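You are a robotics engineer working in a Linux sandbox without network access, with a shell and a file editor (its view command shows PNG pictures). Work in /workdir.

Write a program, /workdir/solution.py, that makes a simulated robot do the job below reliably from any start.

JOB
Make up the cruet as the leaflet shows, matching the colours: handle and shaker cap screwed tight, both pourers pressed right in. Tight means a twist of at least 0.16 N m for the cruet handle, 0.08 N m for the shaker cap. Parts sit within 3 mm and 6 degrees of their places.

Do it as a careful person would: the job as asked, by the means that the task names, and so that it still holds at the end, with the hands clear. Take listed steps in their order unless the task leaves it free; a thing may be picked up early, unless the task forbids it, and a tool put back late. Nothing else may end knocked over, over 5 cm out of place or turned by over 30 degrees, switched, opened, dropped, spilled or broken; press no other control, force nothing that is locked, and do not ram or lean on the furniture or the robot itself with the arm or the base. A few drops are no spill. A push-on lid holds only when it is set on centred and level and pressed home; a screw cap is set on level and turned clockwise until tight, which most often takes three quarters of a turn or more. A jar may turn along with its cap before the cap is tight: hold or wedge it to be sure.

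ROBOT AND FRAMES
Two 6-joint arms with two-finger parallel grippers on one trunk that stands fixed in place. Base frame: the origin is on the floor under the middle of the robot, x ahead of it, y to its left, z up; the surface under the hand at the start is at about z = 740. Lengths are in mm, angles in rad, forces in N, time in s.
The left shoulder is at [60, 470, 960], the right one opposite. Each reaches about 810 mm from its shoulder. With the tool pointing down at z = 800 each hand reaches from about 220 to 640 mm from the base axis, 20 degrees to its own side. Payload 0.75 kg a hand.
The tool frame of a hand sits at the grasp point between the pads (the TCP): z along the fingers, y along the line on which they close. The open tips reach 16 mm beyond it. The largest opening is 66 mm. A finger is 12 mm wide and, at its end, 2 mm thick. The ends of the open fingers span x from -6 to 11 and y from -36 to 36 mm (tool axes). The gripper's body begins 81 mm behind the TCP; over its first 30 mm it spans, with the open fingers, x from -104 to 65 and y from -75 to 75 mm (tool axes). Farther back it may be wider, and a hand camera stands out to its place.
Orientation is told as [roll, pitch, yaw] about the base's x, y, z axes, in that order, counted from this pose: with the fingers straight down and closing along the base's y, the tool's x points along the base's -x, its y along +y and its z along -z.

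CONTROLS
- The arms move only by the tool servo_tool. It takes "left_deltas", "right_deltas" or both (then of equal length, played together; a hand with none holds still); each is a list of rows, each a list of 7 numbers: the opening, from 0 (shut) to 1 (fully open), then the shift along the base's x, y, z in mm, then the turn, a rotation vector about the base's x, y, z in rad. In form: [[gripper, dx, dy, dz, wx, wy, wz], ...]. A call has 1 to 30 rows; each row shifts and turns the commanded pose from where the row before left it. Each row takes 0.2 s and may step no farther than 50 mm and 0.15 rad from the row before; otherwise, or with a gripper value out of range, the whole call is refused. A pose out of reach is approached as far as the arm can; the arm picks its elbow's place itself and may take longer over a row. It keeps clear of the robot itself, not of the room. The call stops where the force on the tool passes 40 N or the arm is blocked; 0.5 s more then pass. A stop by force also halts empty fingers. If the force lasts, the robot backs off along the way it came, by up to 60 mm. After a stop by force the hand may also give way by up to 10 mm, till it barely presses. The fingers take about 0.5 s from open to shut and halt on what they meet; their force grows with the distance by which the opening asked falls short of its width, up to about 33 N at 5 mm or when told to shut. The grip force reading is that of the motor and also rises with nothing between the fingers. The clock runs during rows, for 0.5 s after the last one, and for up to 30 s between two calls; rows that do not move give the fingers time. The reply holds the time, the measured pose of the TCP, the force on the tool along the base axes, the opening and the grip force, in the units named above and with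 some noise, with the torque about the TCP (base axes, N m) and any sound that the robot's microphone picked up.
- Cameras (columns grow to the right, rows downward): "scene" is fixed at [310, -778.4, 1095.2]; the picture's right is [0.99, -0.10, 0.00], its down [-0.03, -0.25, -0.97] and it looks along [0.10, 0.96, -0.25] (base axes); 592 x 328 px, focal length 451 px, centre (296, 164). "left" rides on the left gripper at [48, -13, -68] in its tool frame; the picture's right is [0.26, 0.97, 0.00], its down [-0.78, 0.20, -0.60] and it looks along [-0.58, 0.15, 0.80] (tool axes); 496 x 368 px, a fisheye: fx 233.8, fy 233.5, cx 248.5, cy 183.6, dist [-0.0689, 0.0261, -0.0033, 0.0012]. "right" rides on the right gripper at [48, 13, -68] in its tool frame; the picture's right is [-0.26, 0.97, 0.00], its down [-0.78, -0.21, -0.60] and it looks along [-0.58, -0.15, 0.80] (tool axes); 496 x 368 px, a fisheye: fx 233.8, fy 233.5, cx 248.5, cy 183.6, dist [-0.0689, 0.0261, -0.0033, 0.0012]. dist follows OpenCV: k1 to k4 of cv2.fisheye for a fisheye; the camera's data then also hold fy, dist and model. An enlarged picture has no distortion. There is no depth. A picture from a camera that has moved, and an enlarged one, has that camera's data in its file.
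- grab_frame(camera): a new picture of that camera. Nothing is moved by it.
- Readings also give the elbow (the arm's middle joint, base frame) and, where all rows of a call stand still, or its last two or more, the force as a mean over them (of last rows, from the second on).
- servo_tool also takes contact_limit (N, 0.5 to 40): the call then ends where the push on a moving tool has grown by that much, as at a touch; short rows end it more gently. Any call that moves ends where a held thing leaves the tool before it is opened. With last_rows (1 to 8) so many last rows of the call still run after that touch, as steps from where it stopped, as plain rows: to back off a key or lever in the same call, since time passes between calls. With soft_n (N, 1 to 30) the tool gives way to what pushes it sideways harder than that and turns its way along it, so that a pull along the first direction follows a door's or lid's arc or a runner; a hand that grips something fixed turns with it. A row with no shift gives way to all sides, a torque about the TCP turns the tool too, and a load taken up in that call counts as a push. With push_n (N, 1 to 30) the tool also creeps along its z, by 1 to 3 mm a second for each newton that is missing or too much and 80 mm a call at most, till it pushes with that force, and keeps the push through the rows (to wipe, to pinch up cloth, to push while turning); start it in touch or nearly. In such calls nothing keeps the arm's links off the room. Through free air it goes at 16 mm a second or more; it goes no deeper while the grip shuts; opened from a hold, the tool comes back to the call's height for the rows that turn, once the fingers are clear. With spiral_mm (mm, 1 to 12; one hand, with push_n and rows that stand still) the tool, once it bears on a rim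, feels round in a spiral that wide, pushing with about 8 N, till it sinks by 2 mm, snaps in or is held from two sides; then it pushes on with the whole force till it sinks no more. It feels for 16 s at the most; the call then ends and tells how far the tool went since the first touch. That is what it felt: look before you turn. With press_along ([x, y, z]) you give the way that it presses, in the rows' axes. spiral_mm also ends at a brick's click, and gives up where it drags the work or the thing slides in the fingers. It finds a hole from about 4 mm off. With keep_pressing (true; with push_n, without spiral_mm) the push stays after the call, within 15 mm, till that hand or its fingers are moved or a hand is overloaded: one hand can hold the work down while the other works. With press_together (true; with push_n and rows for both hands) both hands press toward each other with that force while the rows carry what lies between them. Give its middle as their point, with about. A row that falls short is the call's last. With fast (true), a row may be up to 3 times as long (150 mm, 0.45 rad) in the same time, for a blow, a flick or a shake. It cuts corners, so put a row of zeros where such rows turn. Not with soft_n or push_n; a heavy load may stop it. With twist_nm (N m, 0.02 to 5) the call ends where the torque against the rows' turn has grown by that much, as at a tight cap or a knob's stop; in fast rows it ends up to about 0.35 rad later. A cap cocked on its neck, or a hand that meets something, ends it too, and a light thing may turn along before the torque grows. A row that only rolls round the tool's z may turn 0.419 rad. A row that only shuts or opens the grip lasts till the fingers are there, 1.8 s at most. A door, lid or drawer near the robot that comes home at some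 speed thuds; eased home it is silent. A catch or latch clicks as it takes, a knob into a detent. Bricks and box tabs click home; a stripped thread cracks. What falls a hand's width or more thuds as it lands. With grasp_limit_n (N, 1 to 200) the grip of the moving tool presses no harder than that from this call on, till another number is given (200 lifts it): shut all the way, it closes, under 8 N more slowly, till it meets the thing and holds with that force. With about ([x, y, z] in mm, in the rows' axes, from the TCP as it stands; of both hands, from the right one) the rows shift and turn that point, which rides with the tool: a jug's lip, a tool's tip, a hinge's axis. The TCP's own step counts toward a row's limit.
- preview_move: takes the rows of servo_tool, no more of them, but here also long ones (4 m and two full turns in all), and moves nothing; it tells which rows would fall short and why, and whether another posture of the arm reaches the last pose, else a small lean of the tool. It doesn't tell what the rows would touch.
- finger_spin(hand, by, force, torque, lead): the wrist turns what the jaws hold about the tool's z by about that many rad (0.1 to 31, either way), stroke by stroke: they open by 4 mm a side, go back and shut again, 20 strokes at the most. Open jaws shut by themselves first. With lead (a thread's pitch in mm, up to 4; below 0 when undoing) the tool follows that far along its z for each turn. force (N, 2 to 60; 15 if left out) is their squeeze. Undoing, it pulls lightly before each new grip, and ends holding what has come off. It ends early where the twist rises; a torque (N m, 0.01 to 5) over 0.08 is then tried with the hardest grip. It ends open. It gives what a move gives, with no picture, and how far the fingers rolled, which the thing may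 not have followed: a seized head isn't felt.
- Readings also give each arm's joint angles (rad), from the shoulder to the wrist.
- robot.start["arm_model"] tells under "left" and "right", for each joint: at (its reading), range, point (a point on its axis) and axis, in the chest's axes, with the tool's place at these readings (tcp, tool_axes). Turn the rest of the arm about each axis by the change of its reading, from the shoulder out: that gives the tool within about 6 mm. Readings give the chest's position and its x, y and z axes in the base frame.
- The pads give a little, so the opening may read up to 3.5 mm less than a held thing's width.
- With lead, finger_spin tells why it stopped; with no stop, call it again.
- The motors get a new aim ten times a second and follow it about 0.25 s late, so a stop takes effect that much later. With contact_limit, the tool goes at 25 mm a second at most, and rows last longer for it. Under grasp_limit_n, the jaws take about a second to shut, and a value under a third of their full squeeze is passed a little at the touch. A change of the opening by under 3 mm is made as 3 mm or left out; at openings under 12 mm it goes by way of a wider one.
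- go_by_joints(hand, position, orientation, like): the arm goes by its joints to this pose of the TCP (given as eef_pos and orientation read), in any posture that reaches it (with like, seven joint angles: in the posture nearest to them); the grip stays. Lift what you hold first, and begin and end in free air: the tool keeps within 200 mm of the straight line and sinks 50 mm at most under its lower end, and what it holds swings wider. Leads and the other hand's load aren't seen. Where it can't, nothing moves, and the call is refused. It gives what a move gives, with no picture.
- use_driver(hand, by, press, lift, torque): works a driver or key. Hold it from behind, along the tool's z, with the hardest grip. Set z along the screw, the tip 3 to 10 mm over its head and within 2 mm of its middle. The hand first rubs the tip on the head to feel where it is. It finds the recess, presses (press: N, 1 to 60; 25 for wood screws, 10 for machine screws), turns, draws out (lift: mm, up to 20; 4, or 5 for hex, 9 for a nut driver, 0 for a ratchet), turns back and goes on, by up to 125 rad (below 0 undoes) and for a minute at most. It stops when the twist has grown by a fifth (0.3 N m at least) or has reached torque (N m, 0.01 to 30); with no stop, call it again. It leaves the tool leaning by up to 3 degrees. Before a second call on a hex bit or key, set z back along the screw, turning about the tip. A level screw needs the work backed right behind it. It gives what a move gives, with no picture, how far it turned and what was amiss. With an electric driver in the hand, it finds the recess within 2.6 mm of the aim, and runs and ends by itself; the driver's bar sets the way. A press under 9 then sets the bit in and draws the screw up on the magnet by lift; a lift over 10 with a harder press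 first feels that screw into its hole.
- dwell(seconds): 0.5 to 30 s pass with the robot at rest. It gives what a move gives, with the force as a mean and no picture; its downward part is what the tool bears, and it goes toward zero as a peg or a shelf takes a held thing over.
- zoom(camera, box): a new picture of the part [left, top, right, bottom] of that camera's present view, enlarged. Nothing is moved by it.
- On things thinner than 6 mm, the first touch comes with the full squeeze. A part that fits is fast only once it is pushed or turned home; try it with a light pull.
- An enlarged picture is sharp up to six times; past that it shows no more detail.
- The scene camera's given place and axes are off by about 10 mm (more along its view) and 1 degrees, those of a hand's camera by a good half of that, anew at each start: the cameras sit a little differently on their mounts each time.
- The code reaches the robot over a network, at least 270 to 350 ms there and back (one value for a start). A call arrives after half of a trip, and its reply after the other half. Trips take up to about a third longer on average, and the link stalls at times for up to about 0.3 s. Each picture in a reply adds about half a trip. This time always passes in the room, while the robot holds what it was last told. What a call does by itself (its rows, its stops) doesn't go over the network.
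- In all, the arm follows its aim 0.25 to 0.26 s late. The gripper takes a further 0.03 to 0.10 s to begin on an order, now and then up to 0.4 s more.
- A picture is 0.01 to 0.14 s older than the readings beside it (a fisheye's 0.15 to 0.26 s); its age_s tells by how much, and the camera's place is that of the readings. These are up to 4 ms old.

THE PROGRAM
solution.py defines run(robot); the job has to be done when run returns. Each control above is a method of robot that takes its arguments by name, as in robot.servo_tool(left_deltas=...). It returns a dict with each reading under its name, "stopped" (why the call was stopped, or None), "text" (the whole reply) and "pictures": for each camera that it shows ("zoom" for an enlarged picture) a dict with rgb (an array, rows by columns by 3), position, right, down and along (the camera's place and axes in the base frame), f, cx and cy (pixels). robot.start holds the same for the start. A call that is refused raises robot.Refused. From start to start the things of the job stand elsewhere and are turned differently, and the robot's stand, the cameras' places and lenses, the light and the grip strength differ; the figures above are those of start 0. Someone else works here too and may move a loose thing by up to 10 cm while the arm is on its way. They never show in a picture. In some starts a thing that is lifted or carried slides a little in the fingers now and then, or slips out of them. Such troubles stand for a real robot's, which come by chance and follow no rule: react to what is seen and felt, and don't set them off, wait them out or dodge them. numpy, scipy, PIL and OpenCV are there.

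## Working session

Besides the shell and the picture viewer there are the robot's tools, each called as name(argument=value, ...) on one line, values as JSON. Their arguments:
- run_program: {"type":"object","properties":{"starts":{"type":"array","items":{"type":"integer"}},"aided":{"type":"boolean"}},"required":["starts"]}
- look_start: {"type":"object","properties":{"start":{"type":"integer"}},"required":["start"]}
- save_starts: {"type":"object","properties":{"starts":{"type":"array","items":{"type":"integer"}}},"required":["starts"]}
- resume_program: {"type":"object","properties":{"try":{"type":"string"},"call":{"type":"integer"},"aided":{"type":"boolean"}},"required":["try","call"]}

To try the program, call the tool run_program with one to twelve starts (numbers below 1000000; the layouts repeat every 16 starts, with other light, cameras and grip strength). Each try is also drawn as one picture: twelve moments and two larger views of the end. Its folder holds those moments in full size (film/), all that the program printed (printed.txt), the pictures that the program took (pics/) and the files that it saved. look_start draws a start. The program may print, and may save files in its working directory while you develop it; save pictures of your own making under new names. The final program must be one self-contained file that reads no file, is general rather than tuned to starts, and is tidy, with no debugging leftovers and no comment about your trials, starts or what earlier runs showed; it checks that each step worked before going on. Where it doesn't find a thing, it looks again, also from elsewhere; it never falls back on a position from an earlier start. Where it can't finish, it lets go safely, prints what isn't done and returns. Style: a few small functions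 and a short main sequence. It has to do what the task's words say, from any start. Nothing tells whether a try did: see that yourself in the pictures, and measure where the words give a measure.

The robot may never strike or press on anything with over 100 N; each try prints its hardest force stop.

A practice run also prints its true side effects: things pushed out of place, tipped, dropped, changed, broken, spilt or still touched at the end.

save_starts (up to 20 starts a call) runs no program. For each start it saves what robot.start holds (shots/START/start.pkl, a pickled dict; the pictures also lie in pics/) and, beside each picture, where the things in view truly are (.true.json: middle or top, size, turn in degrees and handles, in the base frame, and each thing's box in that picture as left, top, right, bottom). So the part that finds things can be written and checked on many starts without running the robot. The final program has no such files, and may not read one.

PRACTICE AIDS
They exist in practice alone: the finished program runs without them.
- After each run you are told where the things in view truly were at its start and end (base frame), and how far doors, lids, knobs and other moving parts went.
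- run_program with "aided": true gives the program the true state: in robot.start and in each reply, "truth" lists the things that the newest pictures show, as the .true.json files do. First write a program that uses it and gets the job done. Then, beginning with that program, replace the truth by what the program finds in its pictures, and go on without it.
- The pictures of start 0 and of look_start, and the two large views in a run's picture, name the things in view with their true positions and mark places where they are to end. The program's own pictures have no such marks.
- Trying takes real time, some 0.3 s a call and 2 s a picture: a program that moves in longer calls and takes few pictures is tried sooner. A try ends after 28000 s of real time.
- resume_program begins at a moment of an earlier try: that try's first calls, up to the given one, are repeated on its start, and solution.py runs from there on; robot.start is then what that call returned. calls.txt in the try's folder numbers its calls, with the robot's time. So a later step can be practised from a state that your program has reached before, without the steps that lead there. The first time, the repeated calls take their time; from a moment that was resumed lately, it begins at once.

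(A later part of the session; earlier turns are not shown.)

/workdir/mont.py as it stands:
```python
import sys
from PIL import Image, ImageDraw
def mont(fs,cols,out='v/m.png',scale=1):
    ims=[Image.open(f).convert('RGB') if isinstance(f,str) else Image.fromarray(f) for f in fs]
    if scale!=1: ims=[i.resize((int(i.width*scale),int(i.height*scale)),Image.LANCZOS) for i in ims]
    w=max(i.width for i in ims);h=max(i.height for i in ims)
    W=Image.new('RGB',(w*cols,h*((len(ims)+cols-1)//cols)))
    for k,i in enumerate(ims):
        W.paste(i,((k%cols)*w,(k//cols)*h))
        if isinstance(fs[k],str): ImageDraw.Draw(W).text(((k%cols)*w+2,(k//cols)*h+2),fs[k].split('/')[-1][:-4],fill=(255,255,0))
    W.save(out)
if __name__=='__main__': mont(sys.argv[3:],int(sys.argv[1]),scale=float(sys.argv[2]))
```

```bash
cd /workdir; cat src/g_steps.py src/z_run.py
```

```text
# ---------------------------------------------------------------- looking

# the left hand's views over the table (x, y, z, heading, tilt); the right hand's are their mirror images
SURVEY = np.array([(300, 100, 1000, -0.35, 0), (400, 40, 990, -0.35, 0.17), (460, 130, 990, -0.17, 0.26),
                   (400, 270, 990, -1.3, 0.35), (300, 240, 980, -0.7, 0.52), (250, 200, 1020, -0.17, -0.17)])


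def survey(arm, scatter):
    """Pictures of the whole table. Their mean shows only the fingers sharp, which calibrates the camera's mount."""
    arm.jaws(OPEN)
    pictures = []
    for view in (SURVEY + scatter * RANDOM.uniform([-1, -1, 0, -0.01, -0.002], [1, 1, 1, 0.01, 0.002], SURVEY.shape)):
        x, y, z, heading, tilt = view * [1, arm.side, 1, arm.side, 1]
        q = arm.joints_for(shift([x, y, z]) @ about(Z, heading) @ about(Y, -tilt) @ DOWN)
        if not np.isnan(q).any():
            travel(arm, q)
            pictures.append(arm.picture())
    Picture(arm, dict(pictures[-1].shot, rgb=np.mean([picture.shot["rgb"] for picture in pictures], 0))).fit(arm.fingers)
    park(arm)
    return pictures


def still_there(thing, pictures):
    for scale in (1, 3):
        unsettle(thing, scale)
        quality = agreement(thing, pictures)
        DEBUG('  still', thing.name, round(quality, 2))
        if quality > 0.36:
            return True


def take_stock():
    """Finds the things that are new or not where they were, with the free hands' cameras."""
    for scatter in (0, 30, 40):
        for arm in ARMS:
            park(arm)
        pictures = [picture for arm in ARMS if not arm.held() for picture in survey(arm, scatter)]
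        SNAP(pictures, [])
        if not (STAND.parent and still_there(STAND, pictures)) and any(find(STAND, [picture]) for picture in pictures):
            agreement(STAND, pictures)
        for thing in known(STAND, *[arm.held() for arm in ARMS]):
            if STAND.parent and not still_there(thing, pictures):
                thing.parent = None
        missing = [thing for thing in THINGS if not thing.parent and not find(thing, pictures)]
        if not missing:
            ROOM.chart(pictures)
        for arm in ARMS:
            arm.read()
        REPORT('stock')
        if not missing:
            return
    raise Trouble("can't find the " + ", ".join(thing.name for thing in missing))


def unsettle(thing, scale=1):
    """Allows for the thing having shifted: on the table, within its seat or in the fingers."""
    if thing.parent is FLOOR:
        BELIEF.loosen(thing.part, scale * loose(1.5, 0, 0, 1 / thing.size))
    elif thing.parent in THINGS:
        BELIEF.loosen(thing.part, scale * loose(0.6, 0.7, 0.008), keep=[0.6, 0.6, 1, 0.6, 0.6, 1])
    else:
        BELIEF.loosen(thing.part, scale * np.array([1.2, 0.2, 1.2, 0.01, 0.03, 0.01]))


def sight(thing, pictures, scales):
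    """Searches ever wider for the thing and keeps the best match, by the first picture above all.

    Tells whether the pictures agree with the thing being there."""
    x, cov, trials = BELIEF.x, BELIEF.cov, []
    for scale in scales:
        BELIEF.x, BELIEF.cov = x.copy(), cov.copy()
        unsettle(thing, scale)
        enough = 0.28 + 0.12 * np.log(scale)
        found = [picture.fit(thing, enough) for picture in pictures]
        NOTE(thing, scale, found)
        found = np.array([0.3 if quality is None else quality for quality in found])
        trials.append((found.max() > enough, found[0] + found.mean() - 0.07 * np.log(scale), BELIEF.x, BELIEF.cov))
        if found.min() > 0.65:
            break
    seen, _, BELIEF.x, BELIEF.cov = max(trials, key=lambda trial: trial[:2])
    return seen


def look(arms, *things):
    """Fits the things with what they stand on, and then all else nearby, to new pictures from these arms."""
    def stack(thing):
        return stack(thing.parent) + [thing] if thing in THINGS else []

    pictures = [arm.picture() for arm in arms]
    SNAP(pictures, things)
    first = list(dict.fromkeys(sum(map(stack, things), [])))
    for thing in first:
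        if not sight(thing, pictures, (1, 3, 8) if thing in things else (1, 3)) and thing in things:
            SHOW(pictures, things)
            raise Trouble(f"the {thing.name} isn't where it was")
    for picture, thing in itertools.product(pictures, known(*first)):
        if norm(thing.centre() - picture.T[:3, 3]) < 300:
            picture.fit(thing)
    SHOW(pictures, things)


def watch(arm, T, ignore, elsewhere=False):
    """Brings the other hand's camera to bear on the place T; returns the arms that see it."""
    other = arm.other()
    points = carry(T, ring_points(8, np.repeat([2, 15], 6), np.arange(12) * np.pi / 3))
    q = viewpoint(other, points, ignore, elsewhere)
    if q is None:
        return [arm]
    travel(other, q)
    return [other, arm]


# ---------------------------------------------------------------- handling

def clasp(arm, thing, grip, tool):
    """Brings the open fingers round the thing, checking on the way that it is still there, and shuts them."""
    park(arm.other())
    arm.grip = grip
    arm.jaws(grip.opening)
    travel(arm, arm.joints_for(thing.pose() @ tool @ shift(-45 * Z)))
    look([arm], thing)
    arm.line(thing.pose() @ tool @ shift(-22 * Z))
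    look([arm], thing)
    T = thing.pose() @ tool
    arm.glide(T, T[:3, 2], grip.pinch)
    REPORT('at', thing)
    arm.jaws(0)
    DEBUG('  gap', arm.gap, arm.told('grip_force'), arm.told('contact_force'))
    if not -4.5 < arm.gap - grip.width < 2:
        raise Trouble(f"missed the {thing.name}")


def unclasp(arm):
    arm.relax()
    arm.jaws(arm.grip.opening)
    arm.line(arm.hand.pose() @ shift(-45 * Z))


def pick(arm, thing, grip, tool):
    """Grips the thing, which centres it between the fingers, and lifts it."""
    DEBUG(' pick', thing.name, arm.name, grip.width, 'tilt', np.degrees(np.arccos(-tool[2, 2])).round() * np.sign(-tool[2, 0]))
    clasp(arm, thing, grip, tool)
    thing.attach(arm.hand, np.array([0.7, 2, 0.7, 0.02, 0.02, 0.02]))
    T, waist = arm.hand.pose(), carry(thing.pose(), grip.waist[None])[0]
    H = T[:3, 1] @ twists(shift(-waist))[:3] @ (thing.sway() - arm.hand.sway())
    DEBUG('  off centre', (T[:3, 1] @ (waist - T[:3, 3])).round(1))
    BELIEF.learn(H[None], [T[:3, 1] @ (T[:3, 3] - waist)], [0.4])
    if arm.line(shift(40 * Z) @ arm.hand.pose()):
        raise Trouble(f"can't lift the {thing.name}")
    if BLOCK.distance(waist - np.outer(np.arange(0, 160, 10), Z)).min() < 15:
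        unsettle(BLOCK, 3)
    look([arm], thing)
    REPORT('lifted', thing)


def set_aside(arm):
    """Puts the held thing down on the table, by touch, where it is easiest to take anew."""
    thing = arm.held()
    hold = inv(thing.pose()) @ arm.hand.pose()
    choices = [(0, None)]
    for second, T in stops(thing):
        tools = T @ SPINS @ hold
        choices += zip(rate(arm, thing, arm.grip, tools) * (0.5 + second), tools)
    score, tool = max(choices, key=lambda choice: choice[0])
    DEBUG(' set aside', thing.name, np.round(score, 2))
    if tool is None:
        raise Trouble(f"there is no place to put the {thing.name} down")
    park(arm.other())
    travel(arm, arm.joints_for(shift(25 * Z) @ tool))
    arm.glide(shift(-1.5 * Z) @ tool, -Z, arm.grip.pinch)
    thing.put(FLOOR, tool @ inv(hold), loose(3, 0.5, 0.01, 3 / thing.size))
    unclasp(arm)
    look([arm], thing)
    REPORT('aside', thing)
    park(arm)


def place(arm):
    """Lowers the held thing into its seat, turned as suits the arm, and lets go when it has sunk in."""
    def over(height):
        return shift(height * Z) @ seat(thing) @ spin @ inv(thing.pose()) @ arm.hand.pose()

    thing = arm.held()
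    base, _, depth, proud = SEATS[thing]
    scores = rate(arm, thing, arm.grip, seat(thing) @ SPINS @ inv(thing.pose()) @ arm.hand.pose())
    DEBUG('  spin', scores.max().round(2))
    if scores.max() <= 0:
        raise Trouble(f"the {thing.name} can't be seated as it is held")
    spin = SPINS[np.argmax(scores + 0.2 * sum(np.roll(scores, k) for k in (-2, -1, 1, 2)))]
    travel(arm, arm.joints_for(over(depth + 30)))
    for attempt in range(4):
        arms = watch(arm, shift(depth * Z) @ seat(thing), [thing, base], elsewhere=attempt > 0)
        look(arms, base, thing)
        arm.line(over(depth + 12))
        look(arms, base, thing)
        REPORT('over', thing)
        arm.glide(over(0), -Z, (inv(arm.hand.pose()) @ thing.pose())[:3, 3])
        look(arms, base, thing)
        _, above, _ = off_seat(thing)
        DEBUG('  down', np.round(off_seat(thing) * np.array([1, 1, 57]), 1), arm.told('contact_force'))
        REPORT('down', thing)
        if sunk_in(thing):
            MARK('down ' + thing.name)
            thing.put(base, shift(np.clip(above, 0, proud) * Z) @ seat(thing) @ spin, loose(1, 1, 0.01))
            unclasp(arm)
            look(arms, thing)
            REPORT('released', thing)
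            return
        arm.relax()
        arm.line(shift((depth + 20 - above) * Z) @ arm.hand.pose())
    raise Trouble(f"the {thing.name} doesn't go down")


def fetch(thing):
    """Picks the thing up so that it can be seated, if need be after putting it down somewhere handier."""
    for enough in (1.8, 0.1, 0.1):
        for arm in ARMS:
            park(arm)
        arm, grip, tool, by_a_stop = choose_pick(thing, enough)
        pick(arm, thing, grip, tool)
        if not by_a_stop:
            return
        set_aside(arm)
    raise Trouble(f"found no good hold on the {thing.name}")


def twist(arm, angle, push, nudge=(0, 0, 0), pace=0.1, **limits):
    """Turns the gripped thing clockwise while pressing it down and nudging it aside; tells why that was stopped."""
    arm.follow(arm.joints()[None], push=push)
    tool = arm.hand.pose()
    axis = carry(tool, arm.grip.pinch[None])[0]
    share = np.linspace(0, 1, int(angle / pace) + 2)[1:, None]
    path = pose(-angle * share * Z, axis + share * nudge) @ shift(-axis) @ tool
    return arm.follow(arm.joints_for(path), push=push, **limits)


def screw(thing, push, torque):
    """Turns the thing stroke by stroke until a new stroke meets that torque at once, then winds it a little more.

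    The push keeps what it sits on from turning along, and a nudge keeps the stand from wandering."""
    home = STAND.centre()
    for _ in range(26):
        arm, tool, angle = choose_stroke(thing)
        clasp(arm, thing, thing.grips[0], tool)
        before, nudge = arm.hand.pose(), np.clip(0.4 * (home - STAND.centre()), -4, 4) * [1, 1, 0]
        stopped = twist(arm, angle, push, nudge, twist_nm=torque)
        tight = "torque" in str(stopped) and norm(difference(before, arm.hand.pose())[3:]) < 0.35
        DEBUG('  twisted', np.degrees(difference(before, arm.hand.pose())[5]).round(), arm.told('contact_force'), arm.told('ft_torque'))
        if tight:
            twist(arm, 0.3, push + 2, pace=0.04)
            DEBUG('  wound', arm.told('contact_force'), arm.told('ft_torque'))
        unclasp(arm)
        if tight:
            return arm
    raise Trouble(f"the {thing.name} doesn't get tight")


def press(thing):
    """Pushes the pourer straight down, harder and harder, until it has snapped home and bears a firm push."""
    arm, tool, _ = choose_stroke(thing)
    clasp(arm, thing, thing.grips[0], tool)
    snapped = False
    for push in range(10, 51, 5):
        stopped = arm.follow(arm.joints()[None], push=push)
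        snapped |= "snap" in arm.reply["text"]
        if stopped or arm.told("contact_force")[2] > (26 if snapped else 35):
            break
    DEBUG('  pressed', push, snapped, arm.told('contact_force'))
    unclasp(arm)
    thing.put(thing.parent, shift((0 if snapped else 3) * Z) @ seat(thing), loose(0.5, 2.5, 0.01))
    return arm


# ---------------------------------------------------------------- the job

FASTEN = {HANDLE: lambda: screw(HANDLE, 10, 0.2), CAP: lambda: screw(CAP, 16, 0.09),
          GREEN_POURER: lambda: press(GREEN_POURER), RED_POURER: lambda: press(RED_POURER)}
MOUNTED = set()


def still_to_do():
    return [thing for thing in SEATS if thing not in MOUNTED or not at_home(thing)]


def mount(thing):
    """Takes the thing from wherever it has got to, on the table, in a hand or on its seat, to its finished state."""
    MOUNTED.discard(thing)
    if not any(arm.held() for arm in ARMS) and not sunk_in(thing):
        fetch(thing)
    for arm in ARMS:
        if arm.held():
            place(arm)
    MARK('mounted ' + thing.name)
    if thing in FASTEN:
        arm = FASTEN[thing]()
        look(watch(arm, thing.pose(), [thing, thing.parent]), thing)
    REPORT('done', thing)
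    if not at_home(thing):
        raise Trouble(f"the {thing.name} isn't right home")
    MOUNTED.add(thing)


def back_off():
    """Takes both hands away from whatever they may be touching."""
    for arm in ARMS:
        if arm.held():
            arm.relax()
            arm.line(shift(30 * Z) @ arm.hand.pose())
        elif arm.opening == 0:
            unclasp(arm)


def assemble():
    """Mounts the parts in order. After any trouble, and at the end, looks everything over and goes on from how it stands."""
    tried = []
    for _ in range(14):
        try:
            back_off()
            take_stock()
            MARK('stock')
            things = still_to_do()
            if not things:
                return
            for arm in ARMS:
                if arm.held() and (arm.grip is not things[0].grips[0] or tried.count(things[0]) % 2 == 0):
                    set_aside(arm)
            for thing in things:
                tried.append(thing)
                mount(thing)
                MARK('done ' + thing.name)
        except Trouble as trouble:
            print(f"Trouble: {trouble}")
            ALERT(trouble)


def retire():
    """Puts down whatever is still held and takes the hands away."""
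    with contextlib.suppress(Trouble):
        back_off()
    for arm in ARMS:
        with contextlib.suppress(Trouble):
            if arm.held():
                set_aside(arm)
        with contextlib.suppress(Trouble):
            park(arm)


def run(robot):
    ARMS[:] = [Arm(robot, "left", 1), Arm(robot, "right", -1)]
    assemble()
    retire()
    undone = still_to_do()
    print("Not done: " + ", ".join(thing.name for thing in undone) if undone else "The cruet is made up.")
```

```bash
cd /workdir; cat build.py final.py dev_tail.py m1.py devlib.py ed.py t18.py t9.py t14.py; ls runs
```

```text
import glob,sys
s=''.join(open(f).read() for f in sorted(glob.glob('/workdir/src/[a-y]_*.py')))
s+=open('/workdir/dev_tail.py').read()+open(sys.argv[1]).read()
open('/workdir/solution.py','w').write(s);compile(s,'s','exec')
import glob,re
s=''.join(open(f).read() for f in sorted(glob.glob('/workdir/src/[a-z]_*.py')))
s=re.sub(r'(?m)^ *(DEBUG|TRACE|NOTE|REPORT|SHOW|SNAP|MARK|ALERT)\(.*\n','',s)
open('/workdir/solution.py','w').write(s);compile(s,'s','exec');print(len(s.split('\n')),'lines')

# ================= development only
import pickle, os, time
np.set_printoptions(linewidth=200, suppress=True)
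DEV = dict(calls=0, pic=0, truth={}, t=0)
NAMES = {'stand': 'cruet stand', 'parts block': 'cruet parts block', 'handle': 'cruet handle'}
say = print
def print(*a): say(*a, file=open('log.txt', 'a'))
def DEBUG(*a): print(*a)
def TRUE(*names):
    ARMS[0].robot.grab_frame(camera='scene'); T = DEV['truth']
    return ' '.join('%s %s y%d t%d' % (n[:5], np.int32(T[n]['centre']), T[n]['yaw'], T[n]['tilt']) for n in names)
class Spy:
    def __init__(s, r): s.r, s.start, s.Refused = r, r.start, r.Refused
    def __getattr__(s, name):
        def f(**k):
            DEV['calls'] += 1
            out = getattr(s.r, name)(**k)
            DEV['t'] = out.get('t', DEV['t']); DEV['last'] = out
            for t in out.get('truth') or []: DEV['truth'][t['name']] = t
            for line in out['text'].split('\n'):
                if any(w in line.lower() for w in ('sound', 'heard', 'microph', 'click', 'thud', 'crack')): print('  !!', DEV['calls'], line[:200])
            if out.get('stopped'): print('  STOP', DEV['calls'], out['stopped'])
            return out
        return f
def REPORT(what, *things):
    T = DEV['truth']
    if not T or not STAND.parent: return
    off = STAND.centre() - T['cruet stand']['centre']
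    for t in things or known(STAND):
        d = T.get(NAMES.get(t.name, t.name))
        mid = carry(t.pose(), 31 * Z[None])[0] if 'pourer' in t.name else t.centre()
        if d: print('  #', what, t.name[:7], 'err', (mid - off - d['centre']).round(1), 'tilt', np.degrees(np.arccos(t.pose()[2, 2].clip(-1, 1))).round(1), d['tilt'], 'true', *np.int32(d['centre']), 'yaw', int(d['yaw']))
NOTES = []
def TRACE(*a): open('trace.txt', 'a').write(' '.join(map(str, (DEV['calls'],) + a)) + '\n')
def NOTE(t, scale, found): NOTES.append('%s%s %s' % (t.name[:7].replace(' ', ''), '' if scale == 1 else '*%d' % scale, '/'.join('-' if q is None else '%.2f' % q for q in found)))
def SHOW(pics, things):
    print('  look', DEV['calls'], ' '.join(NOTES)); NOTES.clear()
    for k, pic in enumerate(pics):
        im = cv2.resize((255 * (pic.shot['rgb'] / 255) ** .7).astype(np.uint8), None, fx=2, fy=2, interpolation=cv2.INTER_CUBIC)
        for t in things:
            u, n, f = pic.outline(t)
            if len(u):
                g, s = pic.edges(u, n, 1.5)
                for a, b, c in zip(u, g, s): cv2.circle(im, tuple((a * 2).astype(int)), 1, (255, 255, 0) if abs(b) < .8 and c > .4 else (255, 0, 255), -1)
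        cv2.imwrite('look%03d_%d.jpg' % (DEV['calls'], k), im[..., ::-1])
def objects(): return [BELIEF, FLOOR, ROOM, *THINGS] + [g for t in THINGS for g in t.grips] + [o for a in ARMS for o in (a, a.hand, a.camera, a.fingers)]
def STATE(room=True):
    O = objects()
    return [{k: (('ref', O.index(v)) if any(v is o for o in O) else v) for k, v in o.__dict__.items() if k not in ('robot', 'reply', 'pieces', 'bulk', 'rests', 'skin', 'grips', 'tools', 'width', 'waist', 'pinch', 'hub') and not (k == 'opening' and isinstance(o, Grip)) and (room or k != 'clutter')} for o in O]
def SETSTATE(state):
    O = objects()
    for o, d in zip(O, state):
        o.__dict__.update({k: (O[v[1]] if isinstance(v, tuple) and v[:1] == ('ref',) else v) for k, v in d.items()})
    for a in ARMS: a.fingers.pieces = fingers(a.gap)
def MARK(name):
    pickle.dump((STATE(), DEV['calls'], DEV['truth'], [t.name for t in MOUNTED]), open('mark%03d.pkl' % DEV['calls'], 'wb'))
    print('MARK', name, 'call', DEV['calls'], 't', DEV['t'])
def SNAP(pics, things):
    pickle.dump((STATE(False), [(ARMS.index(p.arm), p.q, p.shot) for p in pics], [THINGS.index(t) for t in things], DEV['truth']), open('snap%03d.pkl' % DEV['calls'], 'wb'))
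def RESTORE(path):
    state, DEV['calls'], DEV['truth'], *done = pickle.load(open(path, 'rb')); SETSTATE(state)
    MOUNTED.update(t for t in THINGS if done and t.name in done[0])
    for a in ARMS: a.read()
def START(robot, path=None):
    robot = Spy(robot)
    if path and 'left' not in robot.start.get('pictures', {}) or path and 'right' not in robot.start['pictures']:
        robot.start = dict(robot.start, pictures=pickle.load(open('/workdir/shots/0/start.pkl', 'rb'))['pictures'])
    ARMS[:] = [Arm(robot, 'left', 1), Arm(robot, 'right', -1)]
    if path: RESTORE(path)
    return robot
def ALERT(trouble):
    say('!', DEV['calls'], trouble); MARK('trouble')
def GUARD(f):
    import traceback
    t0 = time.time()
    try: f()
    except Exception as e:
        print(traceback.format_exc()); say('FAILED', DEV['calls'], repr(e), traceback.extract_tb(e.__traceback__)[-1][1:3])
    say('real', int(time.time() - t0), 'cpu', int(time.process_time()))
def main():
    assemble()
    retire()
    say('left:', [t.name for t in still_to_do()], 'calls', DEV['calls'])
def run(robot):
    START(robot)
    GUARD(main)
import pickle,time,sys,glob,os
def DEBUG(*a): print(*a)
def TRACE(*a): pass
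def fresh():
    for f in sorted(glob.glob('/workdir/src/[a-y]_*.py')): exec(compile(open(f).read(),f,'exec'),globals())
fresh()
np.set_printoptions(linewidth=200,suppress=True)
from mont import mont
NAMES={'stand':'cruet stand','parts block':'cruet parts block','handle':'cruet handle'}
def true_centre(truth,t): return np.array(truth[NAMES.get(t.name,t.name)]['centre'])
def draw(pic,things=None,k=2):
    im=cv2.resize((255*(pic.shot['rgb']/255)**.7).astype(np.uint8),None,fx=k,fy=k,interpolation=cv2.INTER_CUBIC)
    for t in things or known():
        u,n,f=pic.outline(t)
        if len(u):
            g,s=pic.edges(u,n,1.5)
            for a,b,c in zip(u,g,s): cv2.circle(im,tuple((a*k).astype(int)),1 if k>1.6 else 0,(255,255,0) if abs(b)<.8 and c>.4 else (255,0,255),-1)
    return im
class Fake: pass
def load(run):
    fresh();L=pickle.load(open(f'/workdir/runs/{run}/log.pkl','rb'));r=Fake();r.start=L[0][1]
    ARMS[:]=[Arm(r,'left',1),Arm(r,'right',-1)];pics=[];truth={}
    for l in L[1:]:
        if l[0]=='go':
            for a in ARMS: a.reply=l[3];a.read()
        else:
            pics.append(Picture(ARMS[l[1]=='right'],l[2]['pictures'][l[1]]));truth.update({t['name']:t for t in l[2]['truth']})
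    return pics,truth
from truth import things as true_things
def layout(s,rng=None):
    fresh();r=Fake();r.start=pickle.load(open(f'/workdir/shots/{s}/start.pkl','rb'))
    ARMS[:]=[Arm(r,'left',1),Arm(r,'right',-1)];T=true_things(s)
    for a in ARMS: a.hand.read(PARK*a.signs)
    for t in THINGS:
        d=T[NAMES.get(t.name,t.name)];c=np.array(d['centre'],float);yaw=np.radians(d['yaw'])
        if d['tilt']==0: P=shift([c[0],c[1],d['foot_top_z'][0]])@about(Z,yaw)
        elif t is HANDLE: P=shift([c[0],c[1],740])@about(Z,np.radians(93 if s==4 else 86))@shift(-81*X)@t.rests[1][0]
        else: P=shift([c[0],c[1],740])@about(Z,yaw-np.pi/2)@shift(-31*X)@t.rests[1][0]
        t.put(FLOOR,P,loose(1))
    ROOM.rear=max(carry(t.pose(),t.skin)[:,0].max() for t in THINGS)+25
    y=np.vstack([carry(t.pose(),t.skin) for t in THINGS])[:,1];ROOM.span=(y.min(),y.max())
    return T
def dev():
    fresh();exec(open('/workdir/dev_tail.py').read(),globals());globals()['print']=say
    globals().update(DEBUG=lambda *a:None,TRACE=lambda *a:None,SNAP=lambda *a:None)
    r=Fake();r.start=pickle.load(open('/workdir/shots/0/start.pkl','rb'));ARMS[:]=[Arm(r,'left',1),Arm(r,'right',-1)]
def snap(path):
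    state,shots,things,DEV['truth']=pickle.load(open(path,'rb'));SETSTATE(state)
    return [Picture(ARMS[k],shot) for k,q,shot in shots],[THINGS[k] for k in things]
def sub(f,a,b):
    s=open('/workdir/src/'+f).read(); assert s.count(a)==1,(f,a,s.count(a)); open('/workdir/src/'+f,'w').write(s.replace(a,b))
def between(f,a,b,new):
    s=open('/workdir/src/'+f).read(); i=s.index(a); j=s.index(b,i) if b else len(s); open('/workdir/src/'+f,'w').write(s[:i]+new+s[j:])
exec(open('devlib.py').read())
dev();DEBUG=say
for f in ('35/mark686','42/mark308'):
    state=pickle.load(open('runs/030_start%s.pkl'%f,'rb'))[0];SETSTATE(state)
    arm=ARMS[0]
    if '42' in f: arm.hand.q=arm.joints_for(shift(30*Z)@chain(arm.hand.shoulder,arm.hand.q)[-1])
    for q in route(arm,PARK*arm.signs): say(q.round(2),chain(arm.hand.shoulder,q)[-1][:3,3].round())
m=pickle.load(open('shots/0/start.pkl','rb'))['arm_model']['left']
say({k:v for k,v in m.items() if k!='joints'} if isinstance(m,dict) else '');say(m['joints'] if isinstance(m,dict) and 'joints' in m else m)
exec(open('devlib.py').read())
for s in map(int,sys.argv[1:]) if sys.argv[1:] else range(16):
    T=layout(s);DEBUG=lambda *a:None;out=[];t0=time.time()
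    b=T.get('slotted block')
    if b: ROOM.clutter=norm((np.abs(PLAN[...,:2]-b['centre'][:2])-[65,58]).clip(0),axis=2)
    def tilt(G): return round(np.degrees(np.arccos(-G[2,2]))*np.sign(-G[2,0]))
    for t in SEATS:
        t1=time.time();arm,g,G,stop=choose_pick(t,1.8)
        o='%s %s%+d'%(t.name[:4],arm.name[0],tilt(G))+(' [stop w%d %ds]'%(g.width,time.time()-t1) if stop else '')
        t.put(SEATS[t][0],seat(t),loose(0))
        if t in FITTINGS+[CAP]:
            arm,G,a=choose_stroke(t);o+=' (%s%+d %d)'%(arm.name[0],tilt(G),np.degrees(a))
        out.append(o)
    print(s,' | '.join(out),round(time.time()-t0),flush=True)
exec(open('devlib.py').read())
dev()
SHOW=lambda *a:None
def relook(path,show=False):
    pics,things=snap(path);it=iter(pics)
    for a in ARMS: a.picture=lambda:next(it)
    t0=time.time()
    try: look([p.arm for p in pics],*things); r=''
    except Trouble as e: r='TROUBLE'
    say(path[-19:-4],r,' '.join(NOTES),'%.1fs'%(time.time()-t0));NOTES.clear()
    REPORT('',*things)
    return [draw(p,things) for p in pics]
if __name__=='__main__':
    ims=[]
    for a in sys.argv[1:]:
        run,ks=a.split(':')
        for k in ks.split(','): ims+=relook('runs/%s/snap%03d.pkl'%(run,int(k)))
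    mont(ims[:6],2 if len(ims)<5 else 3,scale=.7 if len(ims)<5 else .55)
002_start1
003_start11
004_start0
005_start0
006_start14
006_start4
007_start4
008_start16
008_start17
008_start18
008_start19
008_start20
008_start21
008_start22
008_start23
009_start17
010_start17
011_start17
012_start17
013_start17
014_start17
015_start17
016_start17
017_start17
018_start17
019_start17
020_start17
021_start17
021_start18
021_start21
021_start24
022_start21
023_start21
024_start21
025_start21
026_start21
027_start21
028_start21
029_start17
029_start18
029_start20
029_start24
030_start32
030_start35
030_start37
030_start38
030_start39
030_start41
030_start42
030_start43
030_start44
030_start45
030_start46
030_start47
031_start0
```

```bash
cd /workdir; ls runs/030_start44 | head -80; grep -n "red pourer" runs/030_start44/log.txt | tail -40
```

```text
calls.txt
film
film.png
log.txt
look033_0.jpg
look035_0.jpg
look080_0.jpg
look082_0.jpg
look092_0.jpg
look097_0.jpg
look097_1.jpg
look1002_0.jpg
look1004_0.jpg
look100_0.jpg
look100_1.jpg
look1019_0.jpg
look1021_0.jpg
look1036_0.jpg
look1038_0.jpg
look1053_0.jpg
look1055_0.jpg
look1070_0.jpg
look1072_0.jpg
look1087_0.jpg
look1089_0.jpg
look1105_0.jpg
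look1107_0.jpg
look110_0.jpg
look110_1.jpg
look1125_0.jpg
look1125_1.jpg
look115_0.jpg
look115_1.jpg
look120_0.jpg
look122_0.jpg
look138_0.jpg
look140_0.jpg
look156_0.jpg
look158_0.jpg
look176_0.jpg
look178_0.jpg
look194_0.jpg
look196_0.jpg
look214_0.jpg
look216_0.jpg
look235_0.jpg
look237_0.jpg
look259_0.jpg
look261_0.jpg
look282_0.jpg
look284_0.jpg
look304_0.jpg
look304_1.jpg
look311_0.jpg
look313_0.jpg
look322_0.jpg
look372_0.jpg
look378_0.jpg
look380_0.jpg
look389_0.jpg
look441_0.jpg
look447_0.jpg
look449_0.jpg
look458_0.jpg
look508_0.jpg
look512_0.jpg
look514_0.jpg
look524_0.jpg
look530_0.jpg
look530_1.jpg
look533_0.jpg
look533_1.jpg
look551_0.jpg
look551_1.jpg
look556_0.jpg
look556_1.jpg
look562_0.jpg
look564_0.jpg
look574_0.jpg
look580_0.jpg
10:find red pourer [0.29, 0.63]
39:  still red pourer 0.63
156:  still red pourer 0.42
180:  still red pourer 0.47
217:  still red pourer 0.55
241:  still red pourer 0.42
278:  still red pourer 0.41
302:  still red pourer 0.42
435: fetch red pourer 2.41
436: pick red pourer right 23 tilt -75.0
452:MARK down red pourer call 758 t 1621.3
455:MARK mounted red pourer call 763 t 1627.8
465:  off seat red pourer 3.4 -9.4 1.4
466:MARK done red pourer call 789 t 1670.0
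525:  still red pourer 0.43
541:  off seat red pourer 0.8 -10.0 1.7
644:  still red pourer 0.39
660:  off seat red pourer 0.9 -10.2 1.7
668:  off seat red pourer 0.9 -10.2 1.7
```

```bash
cd /workdir; sed -n 405,470p runs/030_start44/log.txt; grep -h "^  down\|# down" runs/030_start*/log.txt | grep -B1 "down red po\|down green p" | grep -v "^--" | paste - - | cut -c1-170
```

```text
  gap 21.5 33.1 [-0.3  0.5  1.5]
  off centre 0.9
  look 675 greenp 0.50 greenp*3 0.51 greenp*8 0.52
  # lifted green p err [ 1.7 -0.7 -1.4] tilt 91.7 91 true 543 71 787 yaw 64
  spin 0.51
  route 2383.0
  look 681 stand 0.64/- stand*3 0.64/- oilbot 0.76/- oilbot*3 0.76/- oilbot*8 0.78/- greenp 0.59/0.17 greenp*3 0.57/0.11 greenp*8 0.63/0.08
  look 684 stand 0.62/- stand*3 0.62/- oilbot 0.76/0.28 oilbot*3 0.76/0.30 oilbot*8 0.76/0.50 greenp 0.76/0.26 greenp*3 0.77/0.17 greenp*8 0.76/0.12
  # over green p err [-0.4 -0.6  1.7] tilt 1.0 1 true 303 -18 903 yaw 78
  look 692 stand 0.64/- stand*3 0.64/- oilbot 0.76/0.20 oilbot*3 0.76/0.06 oilbot*8 0.76/0.04 greenp 0.77/0.45 greenp*3 0.77/0.20 greenp*8 0.77/0.21
  down [1.3 7.7 0.8] [-4.4  4.5 11.3]
  # down green p err [-0.6 -1.2  2. ] tilt 0.7 3 true 303 -17 882 yaw 76
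MARK down green pourer call 692 t 1495.8
  look 697 stand 0.62/- stand*3 0.63/- oilbot 0.81/0.60 oilbot*3 0.82/0.65 greenp 0.83/0.42 greenp*3 0.81/0.42 greenp*8 0.80/0.42
  # released green p err [-0.7 -2.5  2.5] tilt 0.2 3 true 303 -16 882 yaw 76
MARK mounted green pourer call 697 t 1502.9
  stroke right -15.0 180 170
  route 248.0
  look 702 stand 0.75 oilbot 0.76 greenp 0.76
  look 704 stand 0.73 oilbot 0.78 greenp 0.76
  # at green p err [-1.3 -0.6  1.2] tilt 1.0 3 true 303 -16 882 yaw 76
  gap 21.5 33.2 [-2.3 -4.8  1.3]
  !! 714 heard: snap
  pressed 35 True [ 1.3  5.5 30.3]
  route 611.0
  look 724 stand 0.54/0.70 stand*3 0.53/0.70 oilbot 0.59/0.79 oilbot*3 0.65/0.77 greenp 0.63/0.65 greenp*3 0.67/0.70
  # done green p err [-0.7  0.9  1.3] tilt 0.2 0 true 303 -17 876 yaw 79
  off seat green pourer 0.4 0.1 0.2
MARK done green pourer call 724 t 1553.9
  route 606.0
 fetch red pourer 2.41
 pick red pourer right 23 tilt -75.0
  look 731 redpou 0.81
  look 733 redpou 0.74
  # at red pou err [-2.4  0.  -0.3] tilt 87.8 90 true 401 -129 751 yaw -144
  gap 21.5 32.7 [-2.2 -1.5  3. ]
  off centre -0.5
  look 742 redpou 0.70
  # lifted red pou err [-2.2  0.5  0.4] tilt 87.0 90 true 401 -131 789 yaw -145
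  spin 1.0
  route 799.0
  look 747 stand 0.48/0.81 stand*3 0.44/0.82 vinegar 0.66/0.64 vinegar*3 0.68/0.64 vinegar*8 0.67/0.63 redpou 0.63/0.71 redpou*3 0.63/0.59 redpou*8 0.64/0.57
  look 750 stand 0.47/0.71 stand*3 0.46/0.72 vinegar 0.56/0.70 vinegar*3 0.69/0.71 redpou 0.64/0.59 redpou*3 0.67/0.55 redpou*8 0.68/0.54
  # over red pou err [ 0.3 -0.9  1.2] tilt 2.9 2 true 419 -4 904 yaw -95
  look 758 stand 0.53/0.77 stand*3 0.56/0.77 vinegar 0.73/0.64 vinegar*3 0.74/0.74 redpou 0.71/0.66
  down [ 0.4 10.1  1.2] [-2.9 -4.   7.3]
  # down red pou err [ 0.2 -1.1  0.7] tilt 1.6 1 true 418 0 886 yaw -95
MARK down red pourer call 758 t 1621.3
  look 763 stand 0.53/0.77 stand*3 0.45/0.77 vinegar 0.60/0.77 vinegar*3 0.66/0.79 redpou 0.09/0.11 redpou*3 0.22/0.09 redpou*8 0.54/0.22
  # released red pou err [  13.3 -128.   116.5] tilt 1.3 90 true 404 131 752 yaw -123
MARK mounted red pourer call 763 t 1627.8
  stroke left -40.0 190 40
  look 767 stand 0.48 stand*3 0.53 vinegar 0.67 redpou 0.51 redpou*3 0.51 redpou*8 0.51
  look 769 stand 0.64 stand*3 0.62 vinegar 0.71 redpou 0.50 redpou*3 0.50 redpou*8 0.44
  # at red pou err [  12.4 -131.9  115. ] tilt 0.9 90 true 404 131 752 yaw -123
  gap 23.7 32.6 [-5.3  6.4  0.4]
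  STOP 783 stopped in row 1 (left hand): the force on the tool passed its limit at 40 N (the readings are from after the stop); the commanded pose is now the measured one
  pressed 35 False [-0.3  0.3 -4.4]
  look 789 stand 0.65/0.52 stand*3 0.64/0.51 vinegar 0.76/0.67 redpou 0.23/0.36 redpou*3 0.39/0.50 redpou*8 0.48/0.50
  # done red pou err [  12.6 -130.4  115.4] tilt 1.2 90 true 404 131 752 yaw -123
  off seat red pourer 3.4 -9.4 1.4
MARK done red pourer call 789 t 1670.0
 fetch salt shaker 0.0
 pick salt shaker left 36 tilt 45.0
  look 795 saltsh 0.47 saltsh*3 0.47 saltsh*8 0.46
  look 797 saltsh 0.50 saltsh*3 0.50 saltsh*8 0.52
  down [1.6 4.  0.9] [-4.2  4.4 10.9]	  # down green p err [-1.   0.6  0.2] tilt 1.4 1 true 437 94 881 yaw 89
  down [ 2.8 13.2  2.4] [-1.7  0.1  9. ]	  # down red pou err [ 0.4 -0.3  1.1] tilt 1.8 3 true 458 -17 890 yaw -125
  down [0.4 5.7 1.8] [-0.4  0.6  5.4]	  # down red pou err [-0.3  0.1 -0.3] tilt 1.0 2 true 456 -17 883 yaw -124
  down [1.6 4.9 1.2] [ 2.1  0.9 12.1]	  # down green p err [0.8 0.7 0.5] tilt 1.2 2 true 343 68 881 yaw 45
  down [ 2.5 15.5  2.4] [-4.3 -4.  12.6]	  # down red pou err [ 0.4 -0.8  0.5] tilt 2.4 2 true 351 -45 891 yaw -96
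  down [ 0.1 10.9  1.8] [-2.9 -1.   9.7]	  # down red pou err [ 0.1 -0.1  0.6] tilt 1.8 5 true 353 -48 886 yaw -97
  down [0.9 7.4 2.1] [-4.7 -4.1  9.6]	  # down red pou err [-0.5 -0.9  0.4] tilt 2.2 2 true 354 -46 883 yaw -96
  down [ 0.6 10.3  0.3] [ 2.9 -1.7 14.6]	  # down green p err [-0.7 -0.1  1.3] tilt 1.0 0 true 403 132 886 yaw 169
  down [0.6 6.3 0.5] [-1.6 -0.7  6.4]	  # down red pou err [ 1.1 -0.5  0.7] tilt 0.9 1 true 385 23 883 yaw -92
  down [ 2.3 14.1  2.3] [ 2.3 -0.9  7.4]	  # down green p err [-0.8 -0.  -0.1] tilt 3.9 3 true 384 91 891 yaw 11
  down [0.3 6.8 2.1] [ 6.4  0.  11.8]	  # down green p err [-0.7  0.3  0.6] tilt 1.7 3 true 386 94 882 yaw 11
  down [2.3 5.6 0.7] [-2.  -2.6 10.5]	  # down red pou err [ 0.1 -0.2  0.4] tilt 1.0 2 true 397 -21 882 yaw -117
  down [ 2.9 15.2  2. ] [-6.3  3.1 10.9]	  # down green p err [0.6 0.3 0.5] tilt 1.8 3 true 384 38 892 yaw 66
  down [ 0.8 10.5  2.3] [-4.1  3.6  8.8]	  # down green p err [ 0.9 -0.4  0.3] tilt 1.9 4 true 387 40 886 yaw 67
  down [0.3 6.2 2.3] [-5.3  4.3  9.2]	  # down green p err [0.4 0.5 0.3] tilt 2.0 2 true 387 39 883 yaw 66
  down [0.6 6.4 2. ] [-4.9 -4.1  9.8]	  # down red pou err [-0.  -0.9  0.8] tilt 2.0 3 true 386 -77 883 yaw -93
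  down [0.5 3.8 1.4] [ 0.9  0.1 12. ]	  # down green p err [-0.2 -0.1  0.9] tilt 1.8 1 true 403 132 880 yaw 157
  down [0.4 6.4 2.3] [-0.4 -1.4  8.1]	  # down red pou err [-0.8 -0.7  0.2] tilt 1.9 3 true 375 23 883 yaw -160
  down [1.3 7.7 0.8] [-4.4  4.5 11.3]	  # down green p err [-0.6 -1.2  2. ] tilt 0.7 3 true 303 -17 882 yaw 76
  down [ 0.4 10.1  1.2] [-2.9 -4.   7.3]	  # down red pou err [ 0.2 -1.1  0.7] tilt 1.6 1 true 418 0 886 yaw -95
  down [0.3 7.2 1.3] [-1.4  2.5 15.6]	  # down green p err [-1.1  0.6  0.9] tilt 0.5 3 true 373 181 883 yaw -12
  down [1.2 6.  6. ] [ 2.4 -2.6 13.7]	  # down red pou err [ 0.8 -0.   0.9] tilt 6.2 4 true 349 70 882 yaw -33
```

```bash
cd /workdir; R=runs/030_start44; python3 mont.py 2 0.7 $R/look758_0.jpg $R/look758_1.jpg $R/look763_0.jpg $R/look763_1.jpg $R/look789_0.jpg $R/look789_1.jpg
```

```text
(no output)
```

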